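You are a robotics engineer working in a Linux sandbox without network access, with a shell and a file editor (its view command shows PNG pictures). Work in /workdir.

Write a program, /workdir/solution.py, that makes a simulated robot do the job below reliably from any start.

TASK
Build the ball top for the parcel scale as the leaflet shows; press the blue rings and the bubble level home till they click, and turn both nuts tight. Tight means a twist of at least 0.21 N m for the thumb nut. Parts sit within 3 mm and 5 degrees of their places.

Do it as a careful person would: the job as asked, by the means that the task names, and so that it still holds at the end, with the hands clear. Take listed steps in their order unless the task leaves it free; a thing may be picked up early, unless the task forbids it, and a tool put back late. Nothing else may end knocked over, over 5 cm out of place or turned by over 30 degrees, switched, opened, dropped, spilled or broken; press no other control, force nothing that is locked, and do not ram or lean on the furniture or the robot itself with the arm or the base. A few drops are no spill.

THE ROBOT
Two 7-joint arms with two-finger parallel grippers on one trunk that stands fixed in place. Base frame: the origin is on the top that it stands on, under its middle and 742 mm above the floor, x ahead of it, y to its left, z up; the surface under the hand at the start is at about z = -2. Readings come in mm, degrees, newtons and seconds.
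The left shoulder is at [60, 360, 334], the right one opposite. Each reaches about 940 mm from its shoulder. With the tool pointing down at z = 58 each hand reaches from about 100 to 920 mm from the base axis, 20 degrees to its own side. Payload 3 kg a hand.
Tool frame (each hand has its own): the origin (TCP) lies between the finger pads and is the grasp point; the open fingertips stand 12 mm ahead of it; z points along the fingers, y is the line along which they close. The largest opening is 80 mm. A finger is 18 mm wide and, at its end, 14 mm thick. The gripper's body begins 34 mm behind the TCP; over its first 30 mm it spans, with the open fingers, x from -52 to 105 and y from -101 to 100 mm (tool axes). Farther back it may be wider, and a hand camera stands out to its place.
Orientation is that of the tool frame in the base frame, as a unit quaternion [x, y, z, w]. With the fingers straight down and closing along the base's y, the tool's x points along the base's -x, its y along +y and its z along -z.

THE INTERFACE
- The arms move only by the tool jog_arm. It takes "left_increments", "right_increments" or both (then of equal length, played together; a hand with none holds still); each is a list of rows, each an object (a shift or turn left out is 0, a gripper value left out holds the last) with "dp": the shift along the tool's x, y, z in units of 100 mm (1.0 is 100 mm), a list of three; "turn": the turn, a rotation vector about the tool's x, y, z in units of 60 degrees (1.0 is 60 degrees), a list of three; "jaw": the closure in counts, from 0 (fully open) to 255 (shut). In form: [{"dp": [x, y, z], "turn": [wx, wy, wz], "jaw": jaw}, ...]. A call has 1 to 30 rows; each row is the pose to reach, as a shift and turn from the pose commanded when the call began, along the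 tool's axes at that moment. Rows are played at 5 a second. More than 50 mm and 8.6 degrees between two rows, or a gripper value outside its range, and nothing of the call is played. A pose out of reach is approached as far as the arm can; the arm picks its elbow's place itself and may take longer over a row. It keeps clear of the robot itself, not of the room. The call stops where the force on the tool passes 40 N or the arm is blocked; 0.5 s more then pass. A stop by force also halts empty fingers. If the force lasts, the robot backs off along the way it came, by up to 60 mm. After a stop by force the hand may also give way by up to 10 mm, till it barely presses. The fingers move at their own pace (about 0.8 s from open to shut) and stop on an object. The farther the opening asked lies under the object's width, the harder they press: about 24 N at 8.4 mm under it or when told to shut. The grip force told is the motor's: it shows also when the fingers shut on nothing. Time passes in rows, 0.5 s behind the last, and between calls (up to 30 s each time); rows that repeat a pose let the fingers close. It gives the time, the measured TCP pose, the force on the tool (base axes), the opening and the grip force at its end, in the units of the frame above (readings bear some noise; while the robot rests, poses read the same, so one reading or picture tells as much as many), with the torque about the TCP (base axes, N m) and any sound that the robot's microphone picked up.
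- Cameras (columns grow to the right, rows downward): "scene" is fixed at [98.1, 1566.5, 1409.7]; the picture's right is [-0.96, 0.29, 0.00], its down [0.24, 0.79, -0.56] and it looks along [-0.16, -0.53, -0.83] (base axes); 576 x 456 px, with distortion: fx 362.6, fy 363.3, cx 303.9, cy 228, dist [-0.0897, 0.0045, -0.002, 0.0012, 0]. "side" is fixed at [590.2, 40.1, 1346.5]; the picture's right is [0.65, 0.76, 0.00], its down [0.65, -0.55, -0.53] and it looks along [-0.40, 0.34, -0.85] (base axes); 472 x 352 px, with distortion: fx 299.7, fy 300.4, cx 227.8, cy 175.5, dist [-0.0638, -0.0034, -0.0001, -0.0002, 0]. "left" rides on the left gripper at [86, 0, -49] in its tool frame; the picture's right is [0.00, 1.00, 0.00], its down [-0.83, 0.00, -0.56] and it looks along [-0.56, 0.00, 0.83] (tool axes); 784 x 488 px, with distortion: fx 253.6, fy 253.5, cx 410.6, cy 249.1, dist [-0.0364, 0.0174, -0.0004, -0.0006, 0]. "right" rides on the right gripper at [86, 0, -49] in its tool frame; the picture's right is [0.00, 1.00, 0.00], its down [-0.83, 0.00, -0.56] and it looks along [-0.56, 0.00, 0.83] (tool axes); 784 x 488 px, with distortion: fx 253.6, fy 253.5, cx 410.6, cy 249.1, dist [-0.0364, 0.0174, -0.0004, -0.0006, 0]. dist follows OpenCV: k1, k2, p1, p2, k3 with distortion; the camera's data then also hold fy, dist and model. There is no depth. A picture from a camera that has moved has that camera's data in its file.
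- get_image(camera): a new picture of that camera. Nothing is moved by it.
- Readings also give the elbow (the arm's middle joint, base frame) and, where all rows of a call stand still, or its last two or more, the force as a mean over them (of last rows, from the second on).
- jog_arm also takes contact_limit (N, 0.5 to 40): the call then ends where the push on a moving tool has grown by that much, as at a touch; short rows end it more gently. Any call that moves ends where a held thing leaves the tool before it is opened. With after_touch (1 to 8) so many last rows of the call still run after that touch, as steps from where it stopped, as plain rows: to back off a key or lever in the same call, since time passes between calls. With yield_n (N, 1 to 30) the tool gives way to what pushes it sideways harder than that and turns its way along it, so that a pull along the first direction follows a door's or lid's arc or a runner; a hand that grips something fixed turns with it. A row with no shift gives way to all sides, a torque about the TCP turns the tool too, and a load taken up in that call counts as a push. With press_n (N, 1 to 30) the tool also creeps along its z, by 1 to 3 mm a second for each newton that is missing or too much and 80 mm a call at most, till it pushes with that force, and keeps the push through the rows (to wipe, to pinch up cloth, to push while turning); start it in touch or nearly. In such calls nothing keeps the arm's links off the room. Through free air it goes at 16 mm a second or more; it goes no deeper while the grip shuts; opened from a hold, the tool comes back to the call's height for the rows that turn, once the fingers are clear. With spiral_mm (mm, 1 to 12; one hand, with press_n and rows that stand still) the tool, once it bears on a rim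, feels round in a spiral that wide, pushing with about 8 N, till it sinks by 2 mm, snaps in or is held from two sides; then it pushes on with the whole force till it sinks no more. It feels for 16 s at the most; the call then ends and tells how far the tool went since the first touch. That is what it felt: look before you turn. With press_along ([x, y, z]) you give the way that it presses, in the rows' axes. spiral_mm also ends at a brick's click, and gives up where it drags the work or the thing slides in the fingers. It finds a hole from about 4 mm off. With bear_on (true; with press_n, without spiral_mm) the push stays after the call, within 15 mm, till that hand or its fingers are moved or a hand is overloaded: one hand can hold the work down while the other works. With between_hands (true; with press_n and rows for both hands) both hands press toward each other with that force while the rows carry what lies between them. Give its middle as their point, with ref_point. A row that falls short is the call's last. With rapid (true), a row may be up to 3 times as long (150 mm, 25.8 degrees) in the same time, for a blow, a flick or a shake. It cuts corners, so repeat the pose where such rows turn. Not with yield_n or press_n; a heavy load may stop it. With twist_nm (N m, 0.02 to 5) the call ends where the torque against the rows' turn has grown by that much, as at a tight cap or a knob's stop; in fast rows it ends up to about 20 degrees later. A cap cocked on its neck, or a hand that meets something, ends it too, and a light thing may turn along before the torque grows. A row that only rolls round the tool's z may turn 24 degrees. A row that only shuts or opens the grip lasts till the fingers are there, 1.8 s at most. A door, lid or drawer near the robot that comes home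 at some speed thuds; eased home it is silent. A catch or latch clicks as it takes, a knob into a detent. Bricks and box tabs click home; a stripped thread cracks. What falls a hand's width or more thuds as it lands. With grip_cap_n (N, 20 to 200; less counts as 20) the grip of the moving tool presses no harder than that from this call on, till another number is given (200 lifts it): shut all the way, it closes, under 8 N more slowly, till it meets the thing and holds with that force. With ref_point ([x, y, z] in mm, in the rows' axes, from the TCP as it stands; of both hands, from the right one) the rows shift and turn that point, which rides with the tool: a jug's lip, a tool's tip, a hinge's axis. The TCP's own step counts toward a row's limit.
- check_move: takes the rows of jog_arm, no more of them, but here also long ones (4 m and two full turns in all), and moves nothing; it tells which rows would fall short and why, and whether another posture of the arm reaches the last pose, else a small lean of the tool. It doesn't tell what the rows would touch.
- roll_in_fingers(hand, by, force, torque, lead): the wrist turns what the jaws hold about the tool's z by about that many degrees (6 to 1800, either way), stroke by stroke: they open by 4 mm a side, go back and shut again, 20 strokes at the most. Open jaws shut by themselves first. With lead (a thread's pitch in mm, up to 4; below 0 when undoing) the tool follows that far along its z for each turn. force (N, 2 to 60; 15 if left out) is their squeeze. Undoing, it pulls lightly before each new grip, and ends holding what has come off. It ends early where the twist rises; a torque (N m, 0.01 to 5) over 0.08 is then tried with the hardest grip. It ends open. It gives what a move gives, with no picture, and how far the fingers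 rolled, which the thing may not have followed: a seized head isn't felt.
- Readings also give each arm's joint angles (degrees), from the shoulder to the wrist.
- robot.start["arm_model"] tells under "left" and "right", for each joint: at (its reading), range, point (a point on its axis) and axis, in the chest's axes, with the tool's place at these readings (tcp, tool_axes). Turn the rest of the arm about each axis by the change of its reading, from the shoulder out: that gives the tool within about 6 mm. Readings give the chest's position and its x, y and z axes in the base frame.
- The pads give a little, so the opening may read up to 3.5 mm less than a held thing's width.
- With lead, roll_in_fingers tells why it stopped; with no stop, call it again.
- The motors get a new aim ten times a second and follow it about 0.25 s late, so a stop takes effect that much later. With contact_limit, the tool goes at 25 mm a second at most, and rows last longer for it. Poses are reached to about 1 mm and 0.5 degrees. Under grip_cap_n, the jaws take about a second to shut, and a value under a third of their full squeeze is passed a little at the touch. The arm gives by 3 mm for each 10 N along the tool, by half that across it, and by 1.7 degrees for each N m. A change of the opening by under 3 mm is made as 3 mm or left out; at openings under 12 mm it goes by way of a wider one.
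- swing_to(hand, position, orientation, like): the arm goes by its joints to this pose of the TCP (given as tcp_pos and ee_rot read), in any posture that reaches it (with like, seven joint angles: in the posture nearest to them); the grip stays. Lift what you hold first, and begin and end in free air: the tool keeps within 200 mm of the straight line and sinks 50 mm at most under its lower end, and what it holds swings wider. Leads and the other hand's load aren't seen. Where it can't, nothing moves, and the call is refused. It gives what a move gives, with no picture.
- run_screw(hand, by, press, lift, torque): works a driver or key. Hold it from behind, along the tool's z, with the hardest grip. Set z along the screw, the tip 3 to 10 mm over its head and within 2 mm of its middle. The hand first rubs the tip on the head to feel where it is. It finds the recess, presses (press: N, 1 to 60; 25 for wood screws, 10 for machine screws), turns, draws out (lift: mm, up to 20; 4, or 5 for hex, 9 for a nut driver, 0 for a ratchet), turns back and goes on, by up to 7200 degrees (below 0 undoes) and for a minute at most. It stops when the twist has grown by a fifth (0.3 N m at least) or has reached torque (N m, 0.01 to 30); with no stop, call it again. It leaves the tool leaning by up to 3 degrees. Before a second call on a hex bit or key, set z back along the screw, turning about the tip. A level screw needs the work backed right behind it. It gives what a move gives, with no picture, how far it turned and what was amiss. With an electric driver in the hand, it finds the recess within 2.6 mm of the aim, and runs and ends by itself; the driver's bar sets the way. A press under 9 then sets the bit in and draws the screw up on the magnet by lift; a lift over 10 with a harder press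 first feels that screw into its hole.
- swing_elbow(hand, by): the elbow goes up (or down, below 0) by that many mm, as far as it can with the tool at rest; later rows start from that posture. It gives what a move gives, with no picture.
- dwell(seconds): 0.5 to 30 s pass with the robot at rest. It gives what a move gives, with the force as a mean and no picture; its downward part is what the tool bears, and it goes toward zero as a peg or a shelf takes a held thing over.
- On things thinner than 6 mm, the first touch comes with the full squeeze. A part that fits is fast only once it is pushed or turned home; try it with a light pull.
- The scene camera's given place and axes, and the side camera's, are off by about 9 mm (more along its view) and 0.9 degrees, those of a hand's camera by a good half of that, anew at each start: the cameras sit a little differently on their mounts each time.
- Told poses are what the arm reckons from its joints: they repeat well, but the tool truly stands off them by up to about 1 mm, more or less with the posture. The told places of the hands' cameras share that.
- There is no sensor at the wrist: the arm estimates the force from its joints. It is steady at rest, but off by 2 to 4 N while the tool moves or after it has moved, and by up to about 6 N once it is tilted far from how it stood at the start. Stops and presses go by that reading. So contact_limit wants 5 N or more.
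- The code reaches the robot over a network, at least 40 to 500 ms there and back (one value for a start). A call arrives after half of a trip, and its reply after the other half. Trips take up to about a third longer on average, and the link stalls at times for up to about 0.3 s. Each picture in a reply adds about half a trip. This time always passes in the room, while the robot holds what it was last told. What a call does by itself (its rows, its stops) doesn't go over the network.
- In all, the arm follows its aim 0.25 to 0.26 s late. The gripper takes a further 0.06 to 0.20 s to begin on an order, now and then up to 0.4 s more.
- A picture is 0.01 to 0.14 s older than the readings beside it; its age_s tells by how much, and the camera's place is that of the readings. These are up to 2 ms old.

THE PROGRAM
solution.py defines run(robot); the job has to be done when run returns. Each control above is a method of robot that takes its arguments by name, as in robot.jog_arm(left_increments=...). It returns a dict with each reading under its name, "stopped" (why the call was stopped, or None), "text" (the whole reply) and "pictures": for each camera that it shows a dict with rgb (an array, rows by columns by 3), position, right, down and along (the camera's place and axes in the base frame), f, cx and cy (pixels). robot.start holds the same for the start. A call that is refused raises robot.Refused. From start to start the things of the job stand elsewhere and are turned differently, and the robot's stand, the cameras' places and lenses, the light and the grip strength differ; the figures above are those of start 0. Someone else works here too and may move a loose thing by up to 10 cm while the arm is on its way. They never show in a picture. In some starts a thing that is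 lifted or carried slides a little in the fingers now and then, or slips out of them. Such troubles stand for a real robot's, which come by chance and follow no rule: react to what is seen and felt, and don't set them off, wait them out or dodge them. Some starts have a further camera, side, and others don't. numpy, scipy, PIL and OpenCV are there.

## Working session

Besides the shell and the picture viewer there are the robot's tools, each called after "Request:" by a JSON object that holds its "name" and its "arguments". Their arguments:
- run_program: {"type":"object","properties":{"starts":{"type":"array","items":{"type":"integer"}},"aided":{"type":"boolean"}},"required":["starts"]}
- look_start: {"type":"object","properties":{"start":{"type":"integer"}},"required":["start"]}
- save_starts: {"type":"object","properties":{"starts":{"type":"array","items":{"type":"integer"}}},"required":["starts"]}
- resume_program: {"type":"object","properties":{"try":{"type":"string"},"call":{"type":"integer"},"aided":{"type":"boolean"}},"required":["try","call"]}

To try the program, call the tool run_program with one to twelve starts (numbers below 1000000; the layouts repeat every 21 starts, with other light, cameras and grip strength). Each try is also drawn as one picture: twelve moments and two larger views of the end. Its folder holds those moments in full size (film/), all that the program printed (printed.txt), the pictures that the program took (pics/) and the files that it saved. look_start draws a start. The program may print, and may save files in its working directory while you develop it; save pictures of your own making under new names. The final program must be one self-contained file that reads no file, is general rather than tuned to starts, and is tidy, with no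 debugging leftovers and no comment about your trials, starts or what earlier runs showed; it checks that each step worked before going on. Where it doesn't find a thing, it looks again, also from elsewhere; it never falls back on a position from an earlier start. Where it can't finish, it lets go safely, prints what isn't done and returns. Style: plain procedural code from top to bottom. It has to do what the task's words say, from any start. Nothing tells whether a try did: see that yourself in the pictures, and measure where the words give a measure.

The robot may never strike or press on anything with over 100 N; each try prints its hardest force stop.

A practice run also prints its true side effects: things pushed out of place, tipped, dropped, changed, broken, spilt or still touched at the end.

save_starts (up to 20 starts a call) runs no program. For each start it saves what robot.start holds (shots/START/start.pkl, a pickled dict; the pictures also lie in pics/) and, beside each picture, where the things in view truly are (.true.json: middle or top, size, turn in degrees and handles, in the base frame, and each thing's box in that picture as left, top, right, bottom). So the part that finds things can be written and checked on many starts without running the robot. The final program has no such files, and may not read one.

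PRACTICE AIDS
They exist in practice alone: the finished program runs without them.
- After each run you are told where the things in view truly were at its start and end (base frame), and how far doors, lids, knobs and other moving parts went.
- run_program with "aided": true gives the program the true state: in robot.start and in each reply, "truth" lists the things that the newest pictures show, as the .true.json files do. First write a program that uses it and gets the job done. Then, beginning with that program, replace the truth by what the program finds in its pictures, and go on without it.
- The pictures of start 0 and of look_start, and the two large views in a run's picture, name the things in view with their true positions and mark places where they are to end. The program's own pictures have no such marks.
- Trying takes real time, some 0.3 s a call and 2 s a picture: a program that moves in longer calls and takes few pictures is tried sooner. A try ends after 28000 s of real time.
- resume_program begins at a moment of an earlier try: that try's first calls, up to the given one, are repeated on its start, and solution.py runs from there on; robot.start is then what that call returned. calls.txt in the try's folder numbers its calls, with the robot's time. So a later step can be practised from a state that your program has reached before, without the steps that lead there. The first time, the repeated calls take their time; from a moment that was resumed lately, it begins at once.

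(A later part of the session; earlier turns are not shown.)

View /workdir/v/a.png

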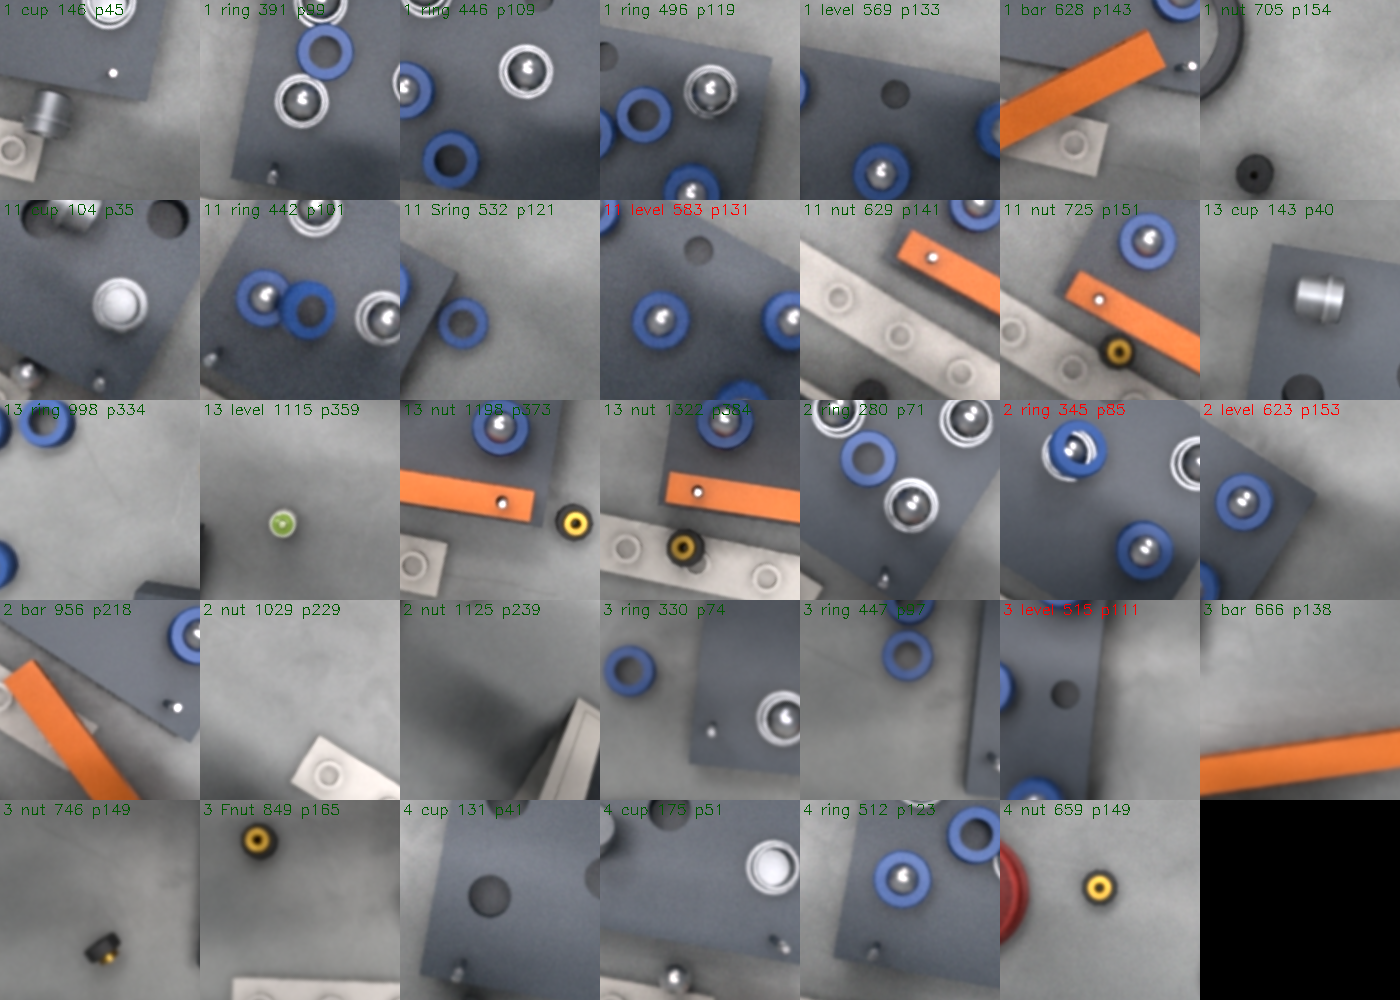

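```bash
cd /workdir && ls && wc -l src/*.py
```

```text
__pycache__
aq.sh
at.sh
balls.pkl
build.sh
c1.txt
c2.txt
cam.py
closeups.pkl
dev.py
e1.py
e2.py
ed.py
exp_old.py
exp_old2.py
fallback1.py
final.py
g.sh
inject.py
ld.py
lg.sh
log.py
main.py
mk.py
mont.py
pics
resume.txt
runs
s1.txt
s2.txt
shots
sim.py
sims.sh
sm.py
sol_dev.py
solution.py
src
src_bak1
src_bak2
src_bak3
src_bak4
src_bak5
src_bak6
src_bak7
start0
strip.py
t1.py
t10.py
t11.py
t12.py
t13.py
t14.py
t15.py
t16.py
t17.py
t18.py
t2.py
t20.py
t21.py
t22.py
t23.py
t24.py
t25.py
t26.py
t3.py
t30.py
t31.py
t32.py
t33.py
t34.py
t35.py
t36.py
t37.py
t38.py
t39.py
t4.py
t40.py
t41.py
t42.py
t43.py
t44.py
t45.py
t46.py
t47.py
t48.py
t49.py
t5.py
t50.py
t51.py
t52.py
t53.py
t54.py
t55.py
t56.py
t57.py
t58.py
t59.py
t6.py
t60.py
t61.py
t62.py
t63.py
t64.py
t65.py
t66.py
t67.py
t68.py
t69.py
t7.py
t70.py
t71.py
t72.py
t73.py
t74.py
t75.py
t76.py
t77.py
t78.py
t79.py
t8.py
t80.py
t81.py
t82.py
t83.py
t84.py
t85.py
t86.py
t87.py
t9.py
tr.py
v
   130 src/00_head.py
    75 src/10_geometry.py
   254 src/20_planning.py
   122 src/30_motion.py
   280 src/40_camera.py
    59 src/50_platter.py
   168 src/55_room.py
   279 src/60_parts.py
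   344 src/70_pick.py
   236 src/80_place.py
    72 src/85_shift.py
   199 src/90_run.py
  2218 total
```

```bash
cd /workdir && cat src/00_head.py src/10_geometry.py src/20_planning.py
```

```text
"""Builds the ball top: cups, balls, rings, bubble level, stop bar and thumb nuts, in the leaflet's order.

Lengths are in mm, angles in degrees, places in the base frame unless a name says otherwise.
"""
from collections import namedtuple
from itertools import product
from types import SimpleNamespace

import cv2
import numpy as np
from scipy.optimize import least_squares
from scipy.spatial.transform import Rotation

UP = np.array([0.0, 0.0, 1.0])
TOOL_DOWN = np.diag([-1.0, 1.0, -1.0])

# The right arm as (link offset, joint offset, twist) per joint; the left arm is its mirror image.
LINKS = [(0, 334, 0), (0, 0, -90), (0, 316, 90), (82.5, 0, 90), (-82.5, 384, -90), (0, 0, 90), (88, 207, 90)]
JOINT_SIGN = np.array([1, 1, 1, -1, 1, -1, 1])
JOINT_ZERO = np.array([0, 0, 0, 0, 0, 180, 180])
JOINT_RANGE = np.array([[-164, -99, -164, 6, -164, -33, -209], [164, 99, 164, 174, 164, 179, 119]], float)
EASY_POSTURE = np.array([0, -10, 0, 130, 0, 50, -20], float)
BASE = np.array([60.0, 360.0, 0.0])
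SIDE = {"left": 1, "right": -1}
OTHER = {"left": "right", "right": "left"}
# Spheres that wrap an arm: (link, x, y, z in that link's frame, radius). Link 6 is the tool frame.
SPHERES = np.array([
    (0, 0, -75, 0, 62), (0, 0, -30, -20, 62), (0, 0, -35, -70, 60), (0, 0, -5, -120, 60), (0, 0, 0, -170, 60),
    (1, 0, 0, 75, 62), (1, 0, -20, 30, 62), (1, 0, -70, 35, 60), (1, 0, -120, 5, 60), (1, 0, -170, 0, 60),
    (2, 0, 0, -100, 60), (2, 30, 25, -50, 58), (2, 82, 60, 0, 57),
    (3, 0, 0, 0, 57), (3, 0, 0, 60, 57), (3, -50, 45, 25, 58), (3, -82, 95, 0, 60),
    (4, 0, 0, -220, 60), (4, 0, 50, -175, 50), (4, 0, 80, -125, 36), (4, 0, 90, -70, 38), (4, 0, 70, 0, 60),
    (5, 0, 0, 0, 54), (5, 85, -10, 0, 52), (5, 85, 35, 0, 54),
    (6, 0, 0, -135, 52), (6, 0, 55, -125, 36), (6, 0, -55, -125, 36), (6, 0, 72, -66, 40), (6, 0, -72, -66, 40),
    (6, 0, 25, -66, 42), (6, 0, -25, -66, 42), (6, 50, 0, -85, 28), (6, 90, 0, -62, 34), (6, -40, 0, -42, 28),
    (6, 0, 0, -15, 32)], float)
FIRST_WRIST_SPHERE, FIRST_HAND_SPHERE = 20, 25
# Spheres for the arms' bases and for the mast between them; the mast's are slimmer by the margin that it doesn't need.
FIXED_SPHERES = np.array(
    [(x, y, z, r) for y in (360, -360) for x, z, r in ((60, 35, 74), (60, 95, 68), (-20, 40, 85))]
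    + [(0, 0, 10, 40), (-130, 0, 890, 90)]
    + [(-15 - 0.24 * rise, 0, 100 + rise, 20) for rise in range(0, 800, 40)], float)
# The bases and the mast's foot in the height map: (x, y, half length, half width, rounding, top).
BODY_BLOCKS = [(60, 360, 0, 0, 82, 140), (60, -360, 0, 0, 82, 140), (0, 0, 0, 0, 64, 50), (0, 0, 0, 0, 50, 90),
               (-30, 0, 98, 20, 6, 105)]
# The robot takes no part of a hand into a cylinder of this size round each base.
GUARD_RADIUS, GUARD_TOP = 101.5, 170.0
SWING_MARGIN, JOG_MARGIN = 38.0, 16.0
CAMERA_IN_TOOL, CAMERA_SLANT = np.array([86.0, 0.0, -49.0]), 34.0
MOUNT_TURN = 0.5
# The edges of a wide open finger's dark block that the hand's camera sees, in the tool frame.
BLOCK_EDGES = [((6.9, 43, 11), (6.9, 49.5, 11)), ((-6.9, 42, -6.5), (-6.9, 47, -6.5)),
               ((6.9, 50.55, 10), (6.9, 50.55, -4.5))]
FINGERTIP, FINGER_POINTS = 12.0, 42
LIFT, HOVER = 80.0, 50.0

# Height maps of the bench.
CELL, MAP_CORNER, MAP_SHAPE = 3.0, np.array([-450.0, -900.0]), (600, 780)
MARGINS = (0, 3, 7, 14, 28)
# What each of the margins costs a plan when the fingers or the palm don't keep it.
COLLISION = 100.0
FINGER_CRAMP, PALM_CRAMP = [COLLISION, 2.8, 0.8, 0.3, 0.1], [COLLISION, 7, 3, 1.1, 0.4]
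TALLEST_THING, WALL_HEIGHT = 360.0, 3000.0
# Where the survey looks, as seen from the platter: ahead, to the left, and the camera's yaw and slant.
HIGH_SPOTS = [(240 + 45 * (-1) ** k, 480 - 120 * k, 8 * k - 32, 26) for k in range(9)]
LOW_SPOTS = ([(-130 - 45 * (-1) ** k, 105 * k - 315, 36 - 12 * k, 4) for k in range(7)] + [(-40, 370, -20, 12)]
             + [(120 - 45 * (-1) ** k, 360 - 103 * k, 0, 16) for k in range(8)])
GAP_SPOTS = [(190, 330, -50, 12), (270, 270, -75, 12)]
HIGH_SURVEY, LOW_SURVEY = 560.0, 330.0

# The platter, in its own frame; heights count from the bench.
PLATTER_HALF, PLATTER_TOP, STUD_TOP = np.array([120.0, 85.0]), 30.0, 67.0
CUP_HOLES = [(-80, 20), (80, 20), (0, -8), (-80, -52), (80, -52)]
LEVEL_HOLE, BAR_SPOT = (0, -63), (0, 70)
STUDS = [(-90, 70), (90, 70)]
HANDLES, WEB_OPENING = [((0, -8), (-80, -52)), ((0, -8), (80, -52))], 77.0
CUP_HOLE_RADIUS, LEVEL_HOLE_RADIUS = 15.35, 10.5

# The parts. One with a length can only be gripped across it. A part is gripped at the height grip over its base, and
# then the opening reads width. Its base first meets the platter or what is on it at the height entry, and ends at the
# height seat; it can be set in with the hand pitched up to lean. Rims are circles (radius, height, half), of which the
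# near half shows (1), the far half (-1) or all (0).
Kind = namedtuple("Kind", "length radius height width grip spots entry seat lean rims pitches",
                  defaults=([], 0, 0, -1, [], (0, 12, -12, 24, -24, -33, 36, -36, 46, 53, 60)))
KINDS = {
    "cup": Kind(length=0, radius=19.0, height=32.0, width=31.0, grip=37.5, spots=CUP_HOLES, entry=30.0, seat=10.0,
                lean=24, rims=[(12.75, 31.4, 0), (15.7, 31.9, -1), (14.75, 2.2, 1)]),
    "ball": Kind(length=0, radius=12.5, height=25.0, width=23.5, grip=17.5, spots=CUP_HOLES, entry=42.0, seat=25.5,
                 lean=24),
    "ring": Kind(length=0, radius=20.0, height=11.5, width=38.6, grip=15.5, spots=CUP_HOLES, entry=44.0, seat=33.0,
                 lean=12, rims=[(11.3, 11.5, 0), (18.7, 11.3, -1), (19.9, 0.1, 1)]),
    "level": Kind(length=0, radius=10.0, height=20.0, width=18.8, grip=25.0, spots=[LEVEL_HOLE], entry=30.0, seat=20.0,
                  lean=12, rims=[(7.6, 19.8, 0), (9.6, 19.7, -1), (9.7, 0.8, 1)]),
    "bar": Kind(length=220.0, radius=10.0, height=26.0, width=19.6, grip=22.0, spots=[BAR_SPOT], entry=67.0, seat=30.0,
                lean=24),
    "nut": Kind(length=0, radius=14.5, height=16.0, width=28.0, grip=18.0, spots=STUDS, entry=67.0, seat=56.0,
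                lean=0, rims=[(3.1, 16, 0), (13.9, 15.3, -1), (14.05, 5.7, 1)]),
    "upturned cup": Kind(length=0, radius=19.0, height=32.0, width=28.2, grip=37.5,
                         rims=[(13, 32, 0), (19, 12, 1), (19, 9, 1), (15, 12, 1)]),
    "upturned ring": Kind(length=0, radius=20.0, height=11.5, width=38.6, grip=15.5,
                          rims=[(19.9, 11.5, -1), (19.3, 1, 1), (11.3, 1, 0)]),
    "upturned nut": Kind(length=0, radius=14.5, height=16.0, width=28.0, grip=15.5,
                         rims=[(3.75, 16, 0), (8.5, 16, 0), (14, 0.5, 1)]),
    "upturned level": Kind(length=0, radius=10.0, height=20.0, width=18.8, grip=22.0,
                           rims=[(9.7, 20, -1), (9.7, 0.3, 1)]),
    "fallen cup": Kind(length=48.0, radius=19.0, height=38.0, width=37.0, grip=17.0, pitches=(-24, -33, 36, 46, 0)),
    "fallen nut": Kind(length=32.0, radius=14.5, height=27.0, width=28.0, grip=16.0, pitches=(-12, -24, 24, 36, 46, 0)),
    "fallen level": Kind(length=30.0, radius=10.0, height=20.0, width=18.8, grip=16.0, pitches=(-33, 46, 0)),
    "fallen bar": Kind(length=220.0, radius=13.0, height=20.0, width=25.6, grip=17.0, pitches=(0, -12, -24, -33))}
# A stray part lies any way up. It is gripped wherever there is room and put on a free patch, where it settles.
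STRAYS = {"stray " + kind: Kind(length=0, radius=radius, height=2 * radius, width=0.0, grip=15.5)
          for kind, radius in (("cup", 22.0), ("ball", 13.0), ("ring", 21.0), ("level", 13.0), ("nut", 15.0))}
KINDS.update(STRAYS)
# Round parts that can lie on their side: their pose then, with the top toward x, and their cylinders (radius, from, to).
LYING = {"fallen cup": (np.array([-23.4, 0, 14, 0, 77]), [(15, 0, 20), (19, 20, 23), (16, 23, 32), (12.75, 32, 32)]),
         "fallen nut": (np.array([-11.5, 0, 6.1, 0, 46]), [(8.5, 0, 5.7), (14.05, 5.7, 15.5), (3.1, 16, 16)]),
         "fallen level": (np.array([-15, 0, 9.7, 0, 90]), [(9.7, 0, 20), (7.6, 20, 20)])}
# The shapes that are looked for, in this order, and the others that may be mistaken for them.
UPRIGHT = ("bar", "ring", "level", "nut", "cup", "ball")
TUMBLED = ("fallen cup", "upturned nut", "fallen nut", "fallen level")
LOOKALIKES = {"ring": "upturned ring", "cup": "upturned cup", "nut": "fallen nut", "upturned nut": "fallen nut",
              "fallen nut": "nut", "fallen level": "upturned level"}
BAR_HALF, BAR_HOLE = 110.0, 90.0
CLICKING, STANDING_CUPS = ("ring", "level"), ("cup", "upturned cup")
GLINT_HEIGHT, LEAST_SCORE, LEAST_FALLEN_SCORE = 18.7, 0.5, 0.8
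NUT_OPENING, TIGHT = 38.0, 0.21


class Unfinished(Exception):
    """A step can't be done; the text says which."""


# ---------------------------------------------------------------- geometry and kinematics

def unit(v):
    v = np.asarray(v, float)
    return v / (np.linalg.norm(v, axis=-1, keepdims=True) + 1e-12)


def turn(vector):
    """The rotation matrix of a rotation vector."""
    return Rotation.from_rotvec(vector, degrees=True).as_matrix()


def turn_vector(matrix):
    return Rotation.from_matrix(matrix).as_rotvec(degrees=True)


def tool_axes(yaw, pitch=0.0):
    """Fingers down, the camera facing along yaw; a positive pitch makes the camera look more steeply."""
    return turn([0, 0, yaw]) @ turn([0, pitch, 0]) @ TOOL_DOWN


def heading(v):
    return np.degrees(np.arctan2(v[1], v[0]))


def shoulder(hand):
    return BASE * [1, SIDE[hand], 1]


def link_frames(hand, joints):
    """Origins (n, 7, 3) and axes (n, 7, 3, 3) of the links; the last link is the tool."""
    angles = np.radians(np.atleast_2d(joints) * JOINT_SIGN + JOINT_ZERO) * -SIDE[hand]
    cos, sin = np.cos(angles)[..., None], np.sin(angles)[..., None]
    x, y, z = np.eye(3)[:, None] * np.ones((len(angles), 1))
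    origin, origins, axes = shoulder(hand), [], []
    for i, (offset, length, twist) in enumerate(LINKS):
        if twist:
            way = np.sign(twist) * -SIDE[hand]
            y, z = way * z, -way * y
        origin = origin + offset * x + length * z
        x, y = cos[:, i] * x + sin[:, i] * y, cos[:, i] * y - sin[:, i] * x
        origins.append(origin)
        axes.append(np.stack([x, y, z], -1))
    return np.stack(origins, 1), np.stack(axes, 1)


def solve_joints(hand, joints, places, axes, steps, ease=0.0):
    """Damped inverse kinematics for many poses at once; ease draws the joints away from their ends."""
    joints = np.array(np.atleast_2d(joints), float)
    low, high = JOINT_RANGE[0] + 1.5, JOINT_RANGE[1] - 1.5
    for step in range(steps + 1):
        origins, frames = link_frames(hand, joints)
        twist = np.radians(turn_vector(axes @ frames[:, 6].transpose(0, 2, 1)))
        error = np.hstack([(places - origins[:, 6]) / 300, twist])
        if step == steps:
            break
        spin = frames[..., 2] * (JOINT_SIGN * -SIDE[hand])[:, None]
        effect = np.concatenate([np.cross(spin, origins[:, 6:] - origins) / 300, spin], 2)
        drift = np.zeros_like(joints)
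        if step < steps - 6:
            push = np.clip(low + 20 - joints, 0, None) - np.clip(joints - high + 20, 0, None)
            drift = ease * np.radians(push + (EASY_POSTURE - joints) * [0, 0.1, 0.3, 0, 0.1, 0, 0])
        wanted = error - np.einsum("njk,nj->nk", effect, drift)
        normal = effect.transpose(0, 2, 1) @ effect + 3e-4 * np.eye(6)
        change = np.degrees(drift + (effect @ np.linalg.solve(normal, wanted[..., None]))[..., 0])
        change /= np.maximum(np.abs(change).max(1, keepdims=True) / 20, 1)
        joints = np.clip(joints + change, low, high)
    return joints, np.linalg.norm(error, axis=1) < 0.001


def arm_spheres(hand, origins, frames):
    link, local = SPHERES[:, 0].astype(int), SPHERES[:, 1:4] * [1, -SIDE[hand], 1]
    return origins[:, link] + (frames[:, link] @ local[..., None])[..., 0]


# ---------------------------------------------------------------- clearance and planning

def cells(points):
    index = np.rint((np.asarray(points)[..., :2] - MAP_CORNER) / CELL).astype(int)
    return np.clip(index[..., 0], 0, MAP_SHAPE[0] - 1), np.clip(index[..., 1], 0, MAP_SHAPE[1] - 1)


def map_points():
    return MAP_CORNER + CELL * np.stack(np.indices(MAP_SHAPE), -1)


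def grow(heights, radius):
    reach = np.arange(-int(radius / CELL + 0.5), int(radius / CELL + 0.5) + 1) * CELL
    return cv2.dilate(heights, (np.hypot(*np.meshgrid(reach, reach)) <= radius + CELL / 2).astype(np.uint8))


def set_obstacles(w, heights):
    """Keeps a height map, grown by each of the margins for the hand, and for the arm's slim and thick links."""
    heights = heights.astype(np.float32)
    w.hand_maps = [grow(heights, margin) for margin in MARGINS]
    w.arm_map = np.maximum(grow(heights, 40) + 62, [grow(heights, radius) + 35 for radius in (55, 66)])


def hand_outline(opening):
    """Points on the underside and the flanks of the hand, in the tool frame."""
    finger = [(0, 12), (7, 12), (14, 12), (14, 0), (15, -10), (21, -22), (28, -34)]
    camera = [(42, -76), (57, -70), (72, -54), (80, -47), (89, -41), (99, -56), (110, -72)]
    points = [(x, s * (opening / 2 + y), z) for s in (1, -1) for x in (-9, 0, 9) for y, z in finger]
    points += [(x, y, -34) for x in (-16, -5, 5, 16) for y in np.linspace(-90, 90, 17)]
    points += [(x, y, -52) for x in (-22, 22) for y in np.linspace(-92, 92, 25)]
    points += [(x, y, z) for x in (-13, -4, 4, 13) for y in (-101, 101) for z in (-50, -90)]
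    points += [(x, y, -90) for x in (-26, 26) for y in (-90, -65, -40, 40, 65, 90)]
    points += [(x, y, z) for y in (-13, -4, 4, 13) for x, z in camera]
    points += [(x, y, -40) for x in (-28, -40, -51) for y in (-15, -5, 5, 15)]
    return np.array(points, float)


def intrusions(w, places, axes, outline, below):
    """For each margin and each tool pose, how many points of the outline come nearer than that to a thing.

    The share below of each margin also counts downward.
    """
    points = places[:, None] + outline @ axes.transpose(0, 2, 1)
    index, height = cells(points), points[..., 2] - w.bench
    return np.array([(height - below * margin <= grown[index]).sum(1) for margin, grown in zip(MARGINS, w.hand_maps)])


def hand_room(w, places, axes, outline, below=0.7):
    """For each tool pose, how many of the margins the outline keeps from all things; 0 is a collision."""
    return (intrusions(w, places, axes, outline, below) == 0).sum(0)


def sphere_gap(centres, radii, others, other_radii):
    square = (centres ** 2).sum(-1)[..., None] + (others ** 2).sum(-1)[..., None, :]
    distance = np.sqrt(np.maximum(square - 2 * centres @ np.swapaxes(others, -1, -2), 0))
    return (distance - radii[:, None] - other_radii).min((-1, -2))


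def arm_gap(w, hand, joints, other_joints, margin=SWING_MARGIN):
    """For each posture, the least gap from the arm to the room and, beyond the margin, to the robot's other parts."""
    centres, radii = arm_spheres(hand, *link_frames(hand, joints)), SPHERES[:, 4]
    other = arm_spheres(OTHER[hand], *link_frames(OTHER[hand], other_joints))[0]
    wrist, palm = FIRST_WRIST_SPHERE, FIRST_HAND_SPHERE
    links, thick = centres[:, 10:palm + 1], np.int8(radii[10:palm + 1] > 55)
    return np.min([sphere_gap(centres[:, wrist:], radii[wrist:], centres[:, :10], radii[:10]) - margin,
                   sphere_gap(centres[:, palm:], radii[palm:], centres[:, 10:19], radii[10:19]),
                   sphere_gap(centres[:, 10:], radii[10:], FIXED_SPHERES[:, :3], FIXED_SPHERES[:, 3]) - margin,
                   sphere_gap(centres[:, 10:], radii[10:], other, radii) - margin,
                   (links[..., 2] - w.bench - w.arm_map[(thick, *cells(links))]).min(1)], 0)


def joints_of(w, hand):
    return np.array(w.reading[hand + "_joint angles"], float)


def pose_of(w, hand):
    return np.array(w.reading[hand + "_tcp_pos"], float), Rotation.from_quat(w.reading[hand + "_ee_rot"]).as_matrix()


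def rest_posture(w, hand):
    """The hand drawn in high over its own shoulder; it is turned inward only on purpose, or for want of room.

    A hand that holds something stays put.
    """
    if len(w.load[hand]):
        return joints_of(w, hand)
    inmost = 0 if w.wall and w.wall[1] - w.wall[0] @ shoulder(hand)[:2] > 450 else 60
    bearing = w.rest_inward or np.clip(-SIDE[hand] * heading(pose_of(w, hand)[0] - shoulder(hand)), -90, inmost)
    return np.array([bearing, -45.0, 0.0, 105.0, 0.0, 120.0, 0.0])


def find_postures(w, hand, places, axes, seeds=14):
    """Clear postures for tool poses; gives the index of each one's pose, and its joints."""
    index = np.repeat(np.arange(len(places)), seeds)
    start = EASY_POSTURE + w.random.uniform(-1, 1, (len(index), 7)) * [0, 40, 90, 30, 160, 40, 0]
    start[::seeds] = EASY_POSTURE
    start[:, 0] = -SIDE[hand] * heading((places[index] - shoulder(hand)).T) - start[:, 2]
    roll = start[:, 0] + start[:, 2] - start[:, 4] + SIDE[hand] * heading(-axes[index, :, 0].T)
    start[:, 6] = (roll + 225) % 360 - 225
    start[1::seeds] = joints_of(w, hand)
    joints, good = solve_joints(hand, start, places[index], axes[index], 45, ease=0.3)
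    good &= arm_gap(w, hand, joints, rest_posture(w, OTHER[hand]), JOG_MARGIN) > 2
    return index[good], joints[good]


def rate_postures(w, hand, low, retreat=(), stay=0.0):
    """The postures after the tool has gone through the retreat, and how awkward each is; infinite if barred.

    The longer the stay, the worse is a tightly folded arm, since jogging lets it drift to its joints' ends.
    """
    (origins, frames), resting = link_frames(hand, low), rest_posture(w, OTHER[hand])
    high, gap, good = low, np.inf, np.ones(len(low), bool)
    for shift in retreat:
        gap = np.minimum(gap, arm_gap(w, hand, high, resting, JOG_MARGIN))
        high, reached = solve_joints(hand, high, origins[:, 6] + shift, frames[:, 6], 4)
        good &= reached
    gap = np.minimum(gap, arm_gap(w, hand, high, resting))
    spare = np.minimum(np.minimum(low, high) - JOINT_RANGE[0], JOINT_RANGE[1] - np.maximum(low, high))
    bend = np.minimum(low, high)[:, 3]
    good &= (gap > 2) & (spare.min(1) > 2) & (bend > 36) & (np.abs(high - low).max(1) < 50)
    for posture in w.dead_ends[hand]:
        good &= np.abs(high - posture).max(1) > 25
    folded = np.clip(low[:, 3] - 163, 0, None) / 2 + np.clip(np.abs(low[:, 4]) - 60, 0, None) / 16
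    cost = (np.clip(1 - spare / [20, 20, 20, 8, 20, 12, 25], 0, 1).sum(1) + np.clip(1 - gap / 30, 0, 1)
            + stay * folded + np.clip((55 - bend) / 20, 0, 1) + np.abs(high - low).max(1) / 100
            + np.abs(high[:, [2, 4]]).sum(1) / 120 + np.abs(high - joints_of(w, hand)).max(1) / 300)
    return high, np.where(good, cost, np.inf)


def retreats(w, rise, roundabout):
    """Ways out from a pose, each as its cost, how high it goes straight up and where it then ends."""
    yield 0, rise, rise * UP
    for factor, off_wall in product((2, 3.5), (0, 30)) if roundabout else ():
        yield factor - 1 + off_wall / 100, factor * rise, np.append(-off_wall * w.wall[0], factor * rise)
    for aside in circle(rise * UP, 80, 8)[:, 0] if roundabout else ():
        yield 6, rise / 2, aside


def guard_depth(places, axes, opening):
    """For each tool pose, how far the hand reaches into the zone that the robot keeps free round its bases."""
    x, y, z = (places[:, None] + hand_outline(opening) @ np.swapaxes(axes, -1, -2)).T
    return GUARD_RADIUS - np.where(z < GUARD_TOP, np.hypot(x - BASE[0], np.abs(y) - BASE[1]), np.inf).min(0)


def cramp(w, places, axes, opening):
    """For each tool pose, what the lack of room round the hand costs; after dead ends the bases get a wider berth."""
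    fingers, palm = np.split(hand_outline(opening), [FINGER_POINTS])
    counts = np.vstack([intrusions(w, places, axes, fingers, 0), intrusions(w, places, axes, palm, 0.3)])
    depth = guard_depth(places, axes, opening) + 2 * min(sum(map(len, w.dead_ends.values())), 3)
    guard = COLLISION * (depth > 0) + 1.5 * np.maximum(depth + 2, 0)
    return (FINGER_CRAMP + PALM_CRAMP) @ ((counts > 0) + counts / 100) + guard


def best_pose(w, hand, places, axes, costs, opening, rise, roundabout=False, unwound=0.0):
    """The cheapest of some tool poses that has room for the hand, a posture for the arm and a way out; or None.

    With unwound, postures are preferred from which the wrist can go on turning clockwise.
    """
    costs, best = costs + cramp(w, places, axes, opening), None
    order = np.argsort(costs)[:np.sum(costs < COLLISION)]
    order = order[np.linalg.norm(places[order] - 207 * axes[order, :, 2] - shoulder(hand) - 334 * UP, axis=1) < 815]
    for batch in (order[k:k + 36] for k in range(0, min(len(order), 360), 36)):
        if best and best.cost < costs[batch[0]] + 0.5:
            break
        index, low = find_postures(w, hand, places[batch], axes[batch])
        index = batch[index]
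        for extra, lift, out in retreats(w, rise, roundabout) if len(index) else ():
            if best and best.cost < costs[index].min() + extra + 0.5:
                break
            upward, onward = np.linspace(0, lift * UP, int(3 + lift / 40))[1:], np.linspace(lift * UP, out, 5)[1:]
            retreat = np.vstack([upward, onward]) if extra else upward
            high, cost = rate_postures(w, hand, low, retreat, 0.4 if roundabout else 1 + unwound)
            cost += costs[index] + extra + unwound * (JOINT_RANGE[1, 6] - SIDE[hand] * high[:, 6]) / 100
            cost += 4 * cramp(w, places[index] + out, axes[index], opening)
            for shift in onward if extra else ():
                cost[cramp(w, places[index] + shift, axes[index], opening) > 14] = np.inf
            if cost.min() < (best.cost if best else np.inf):
                k = index[cost.argmin()]
                best = SimpleNamespace(hand=hand, index=k, place=places[k], axes=axes[k], opening=opening,
                                       joints=high[cost.argmin()], lift=lift, out=out, cost=cost.min())
    return best


def way_cost(w, hand, stops, outline, ends):
    """The cost of swinging through some postures on a way between two ends; infinite if something is in the way."""
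    sweeps = np.abs(np.diff(stops, axis=0)).max(1)
    legs = [ends] + [np.linspace(a, b, int(sweep) + 3) for a, b, sweep in zip(stops, stops[1:], sweeps)]
    joints = np.vstack(legs)
    origins, frames = link_frames(hand, joints)
    room = hand_room(w, origins[:, 6], frames[:, 6], outline)
    at_ends = np.abs(joints[:, None] - ends).max(2) < 8
    if not room[1] or (room < np.where(at_ends, np.minimum(room[:2], 3), 4).min(1)).any():
        return np.inf
    gap, heights = arm_gap(w, hand, joints, joints_of(w, OTHER[hand])), origins[:, 6, 2]
    if gap.min() < min(10, *gap[:2] - 1) or heights.max() > max(600, *heights[:2]) + 50:
        return np.inf
    for track in np.split(origins[:, 6], np.cumsum([len(leg) for leg in legs]))[1:-1]:
        astray = np.linalg.norm(track - np.linspace(track[0], track[-1], len(track)), axis=1).max()
        if astray > 180 or track[:, 2].min() < track[[0, -1], 2].min() - 40:
            return np.inf
    return sweeps.sum() / 100 + 0.5 * len(stops) + heights.max() / 100 + 2 * np.mean(room < 5)


def search_way(w, hand, ends, outline):
    """Grows trees of clear swings from both ends till they meet; gives the postures to swing through, or None."""
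    def clear(first, second):
        return np.isfinite(way_cost(w, hand, np.array([first, second]), outline, ends))

    trees, paths = [[ends[:1]], [ends[1:]]], [None, None]
    for count in range(1200):
        target = ends[0] + w.random.random(7) * (ends[1] - ends[0])
        target[1:6] += w.random.random() * (EASY_POSTURE - target)[1:6]
        target = np.clip(target + w.random.normal(0, 25, 7), JOINT_RANGE[0] + 5, JOINT_RANGE[1] - 5)
        for side in (count % 2, 1 - count % 2):
            path = min(trees[side], key=lambda branch: np.linalg.norm(branch[-1] - target))
            for stop in np.linspace(path[-1], target, int(np.abs(target - path[-1]).max() / 15) + 2)[1:]:
                if not clear(path[-1], stop):
                    break
                path = np.vstack([path, stop])
                trees[side].append(path)
            target, paths[side] = path[-1], path
        if np.allclose(paths[0][-1], paths[1][-1]):
            way, kept = np.vstack([paths[0][:-1], paths[1][::-1]]), [0]
            while kept[-1] < len(way) - 1:
                onward = range(len(way) - 1, kept[-1], -1)
                kept.append(next((k for k in onward if clear(way[kept[-1]], way[k])), onward[-1]))
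            return way[kept[1:]]
    return None


def find_way(w, hand, goal, outline, detour=False):
    """Postures to swing through to reach the goal: straight, over raised poses or by a detour; or None."""
    ends = np.array([joints_of(w, hand), goal])
    if not detour and np.isfinite(way_cost(w, hand, ends, outline, ends)):
        return ends[1:]
    between = np.array([ends[0], ends.mean(0), ends[1]])
    origins, frames = link_frames(hand, between)
    ways, raised = [], [between]
    for rise in (35, 80, 160, 260):
        lifted = solve_joints(hand, raised[-1], origins[:, 6] + rise * UP, frames[:, 6], 12)[0]
        raised.append(lifted)
        ways += [lifted[pick] for pick in ([0], [1], [2], [0, 2], [0, 1, 2]) if not detour]
    for spread in (0, 8, 16, 30):
        for _ in range(50 if spread else 0):
            lifted = raised[w.random.integers(1, len(raised))].copy()
            lifted[1, 1:6] += w.random.random() * (EASY_POSTURE - lifted[1])[1:6]
            lifted[1] = np.clip(lifted[1] + w.random.normal(0, spread, 7), JOINT_RANGE[0] + 5, JOINT_RANGE[1] - 5)
            ways.append(lifted[[w.random.random() < 0.5, True, w.random.random() < 0.5]])
        costs = [way_cost(w, hand, np.vstack([ends[:1], way, ends[1:]]), outline, ends) for way in ways]
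        if np.isfinite(costs).any():
            return np.vstack([ways[int(np.argmin(costs))], ends[1:]])
    return search_way(w, hand, ends, outline)
```

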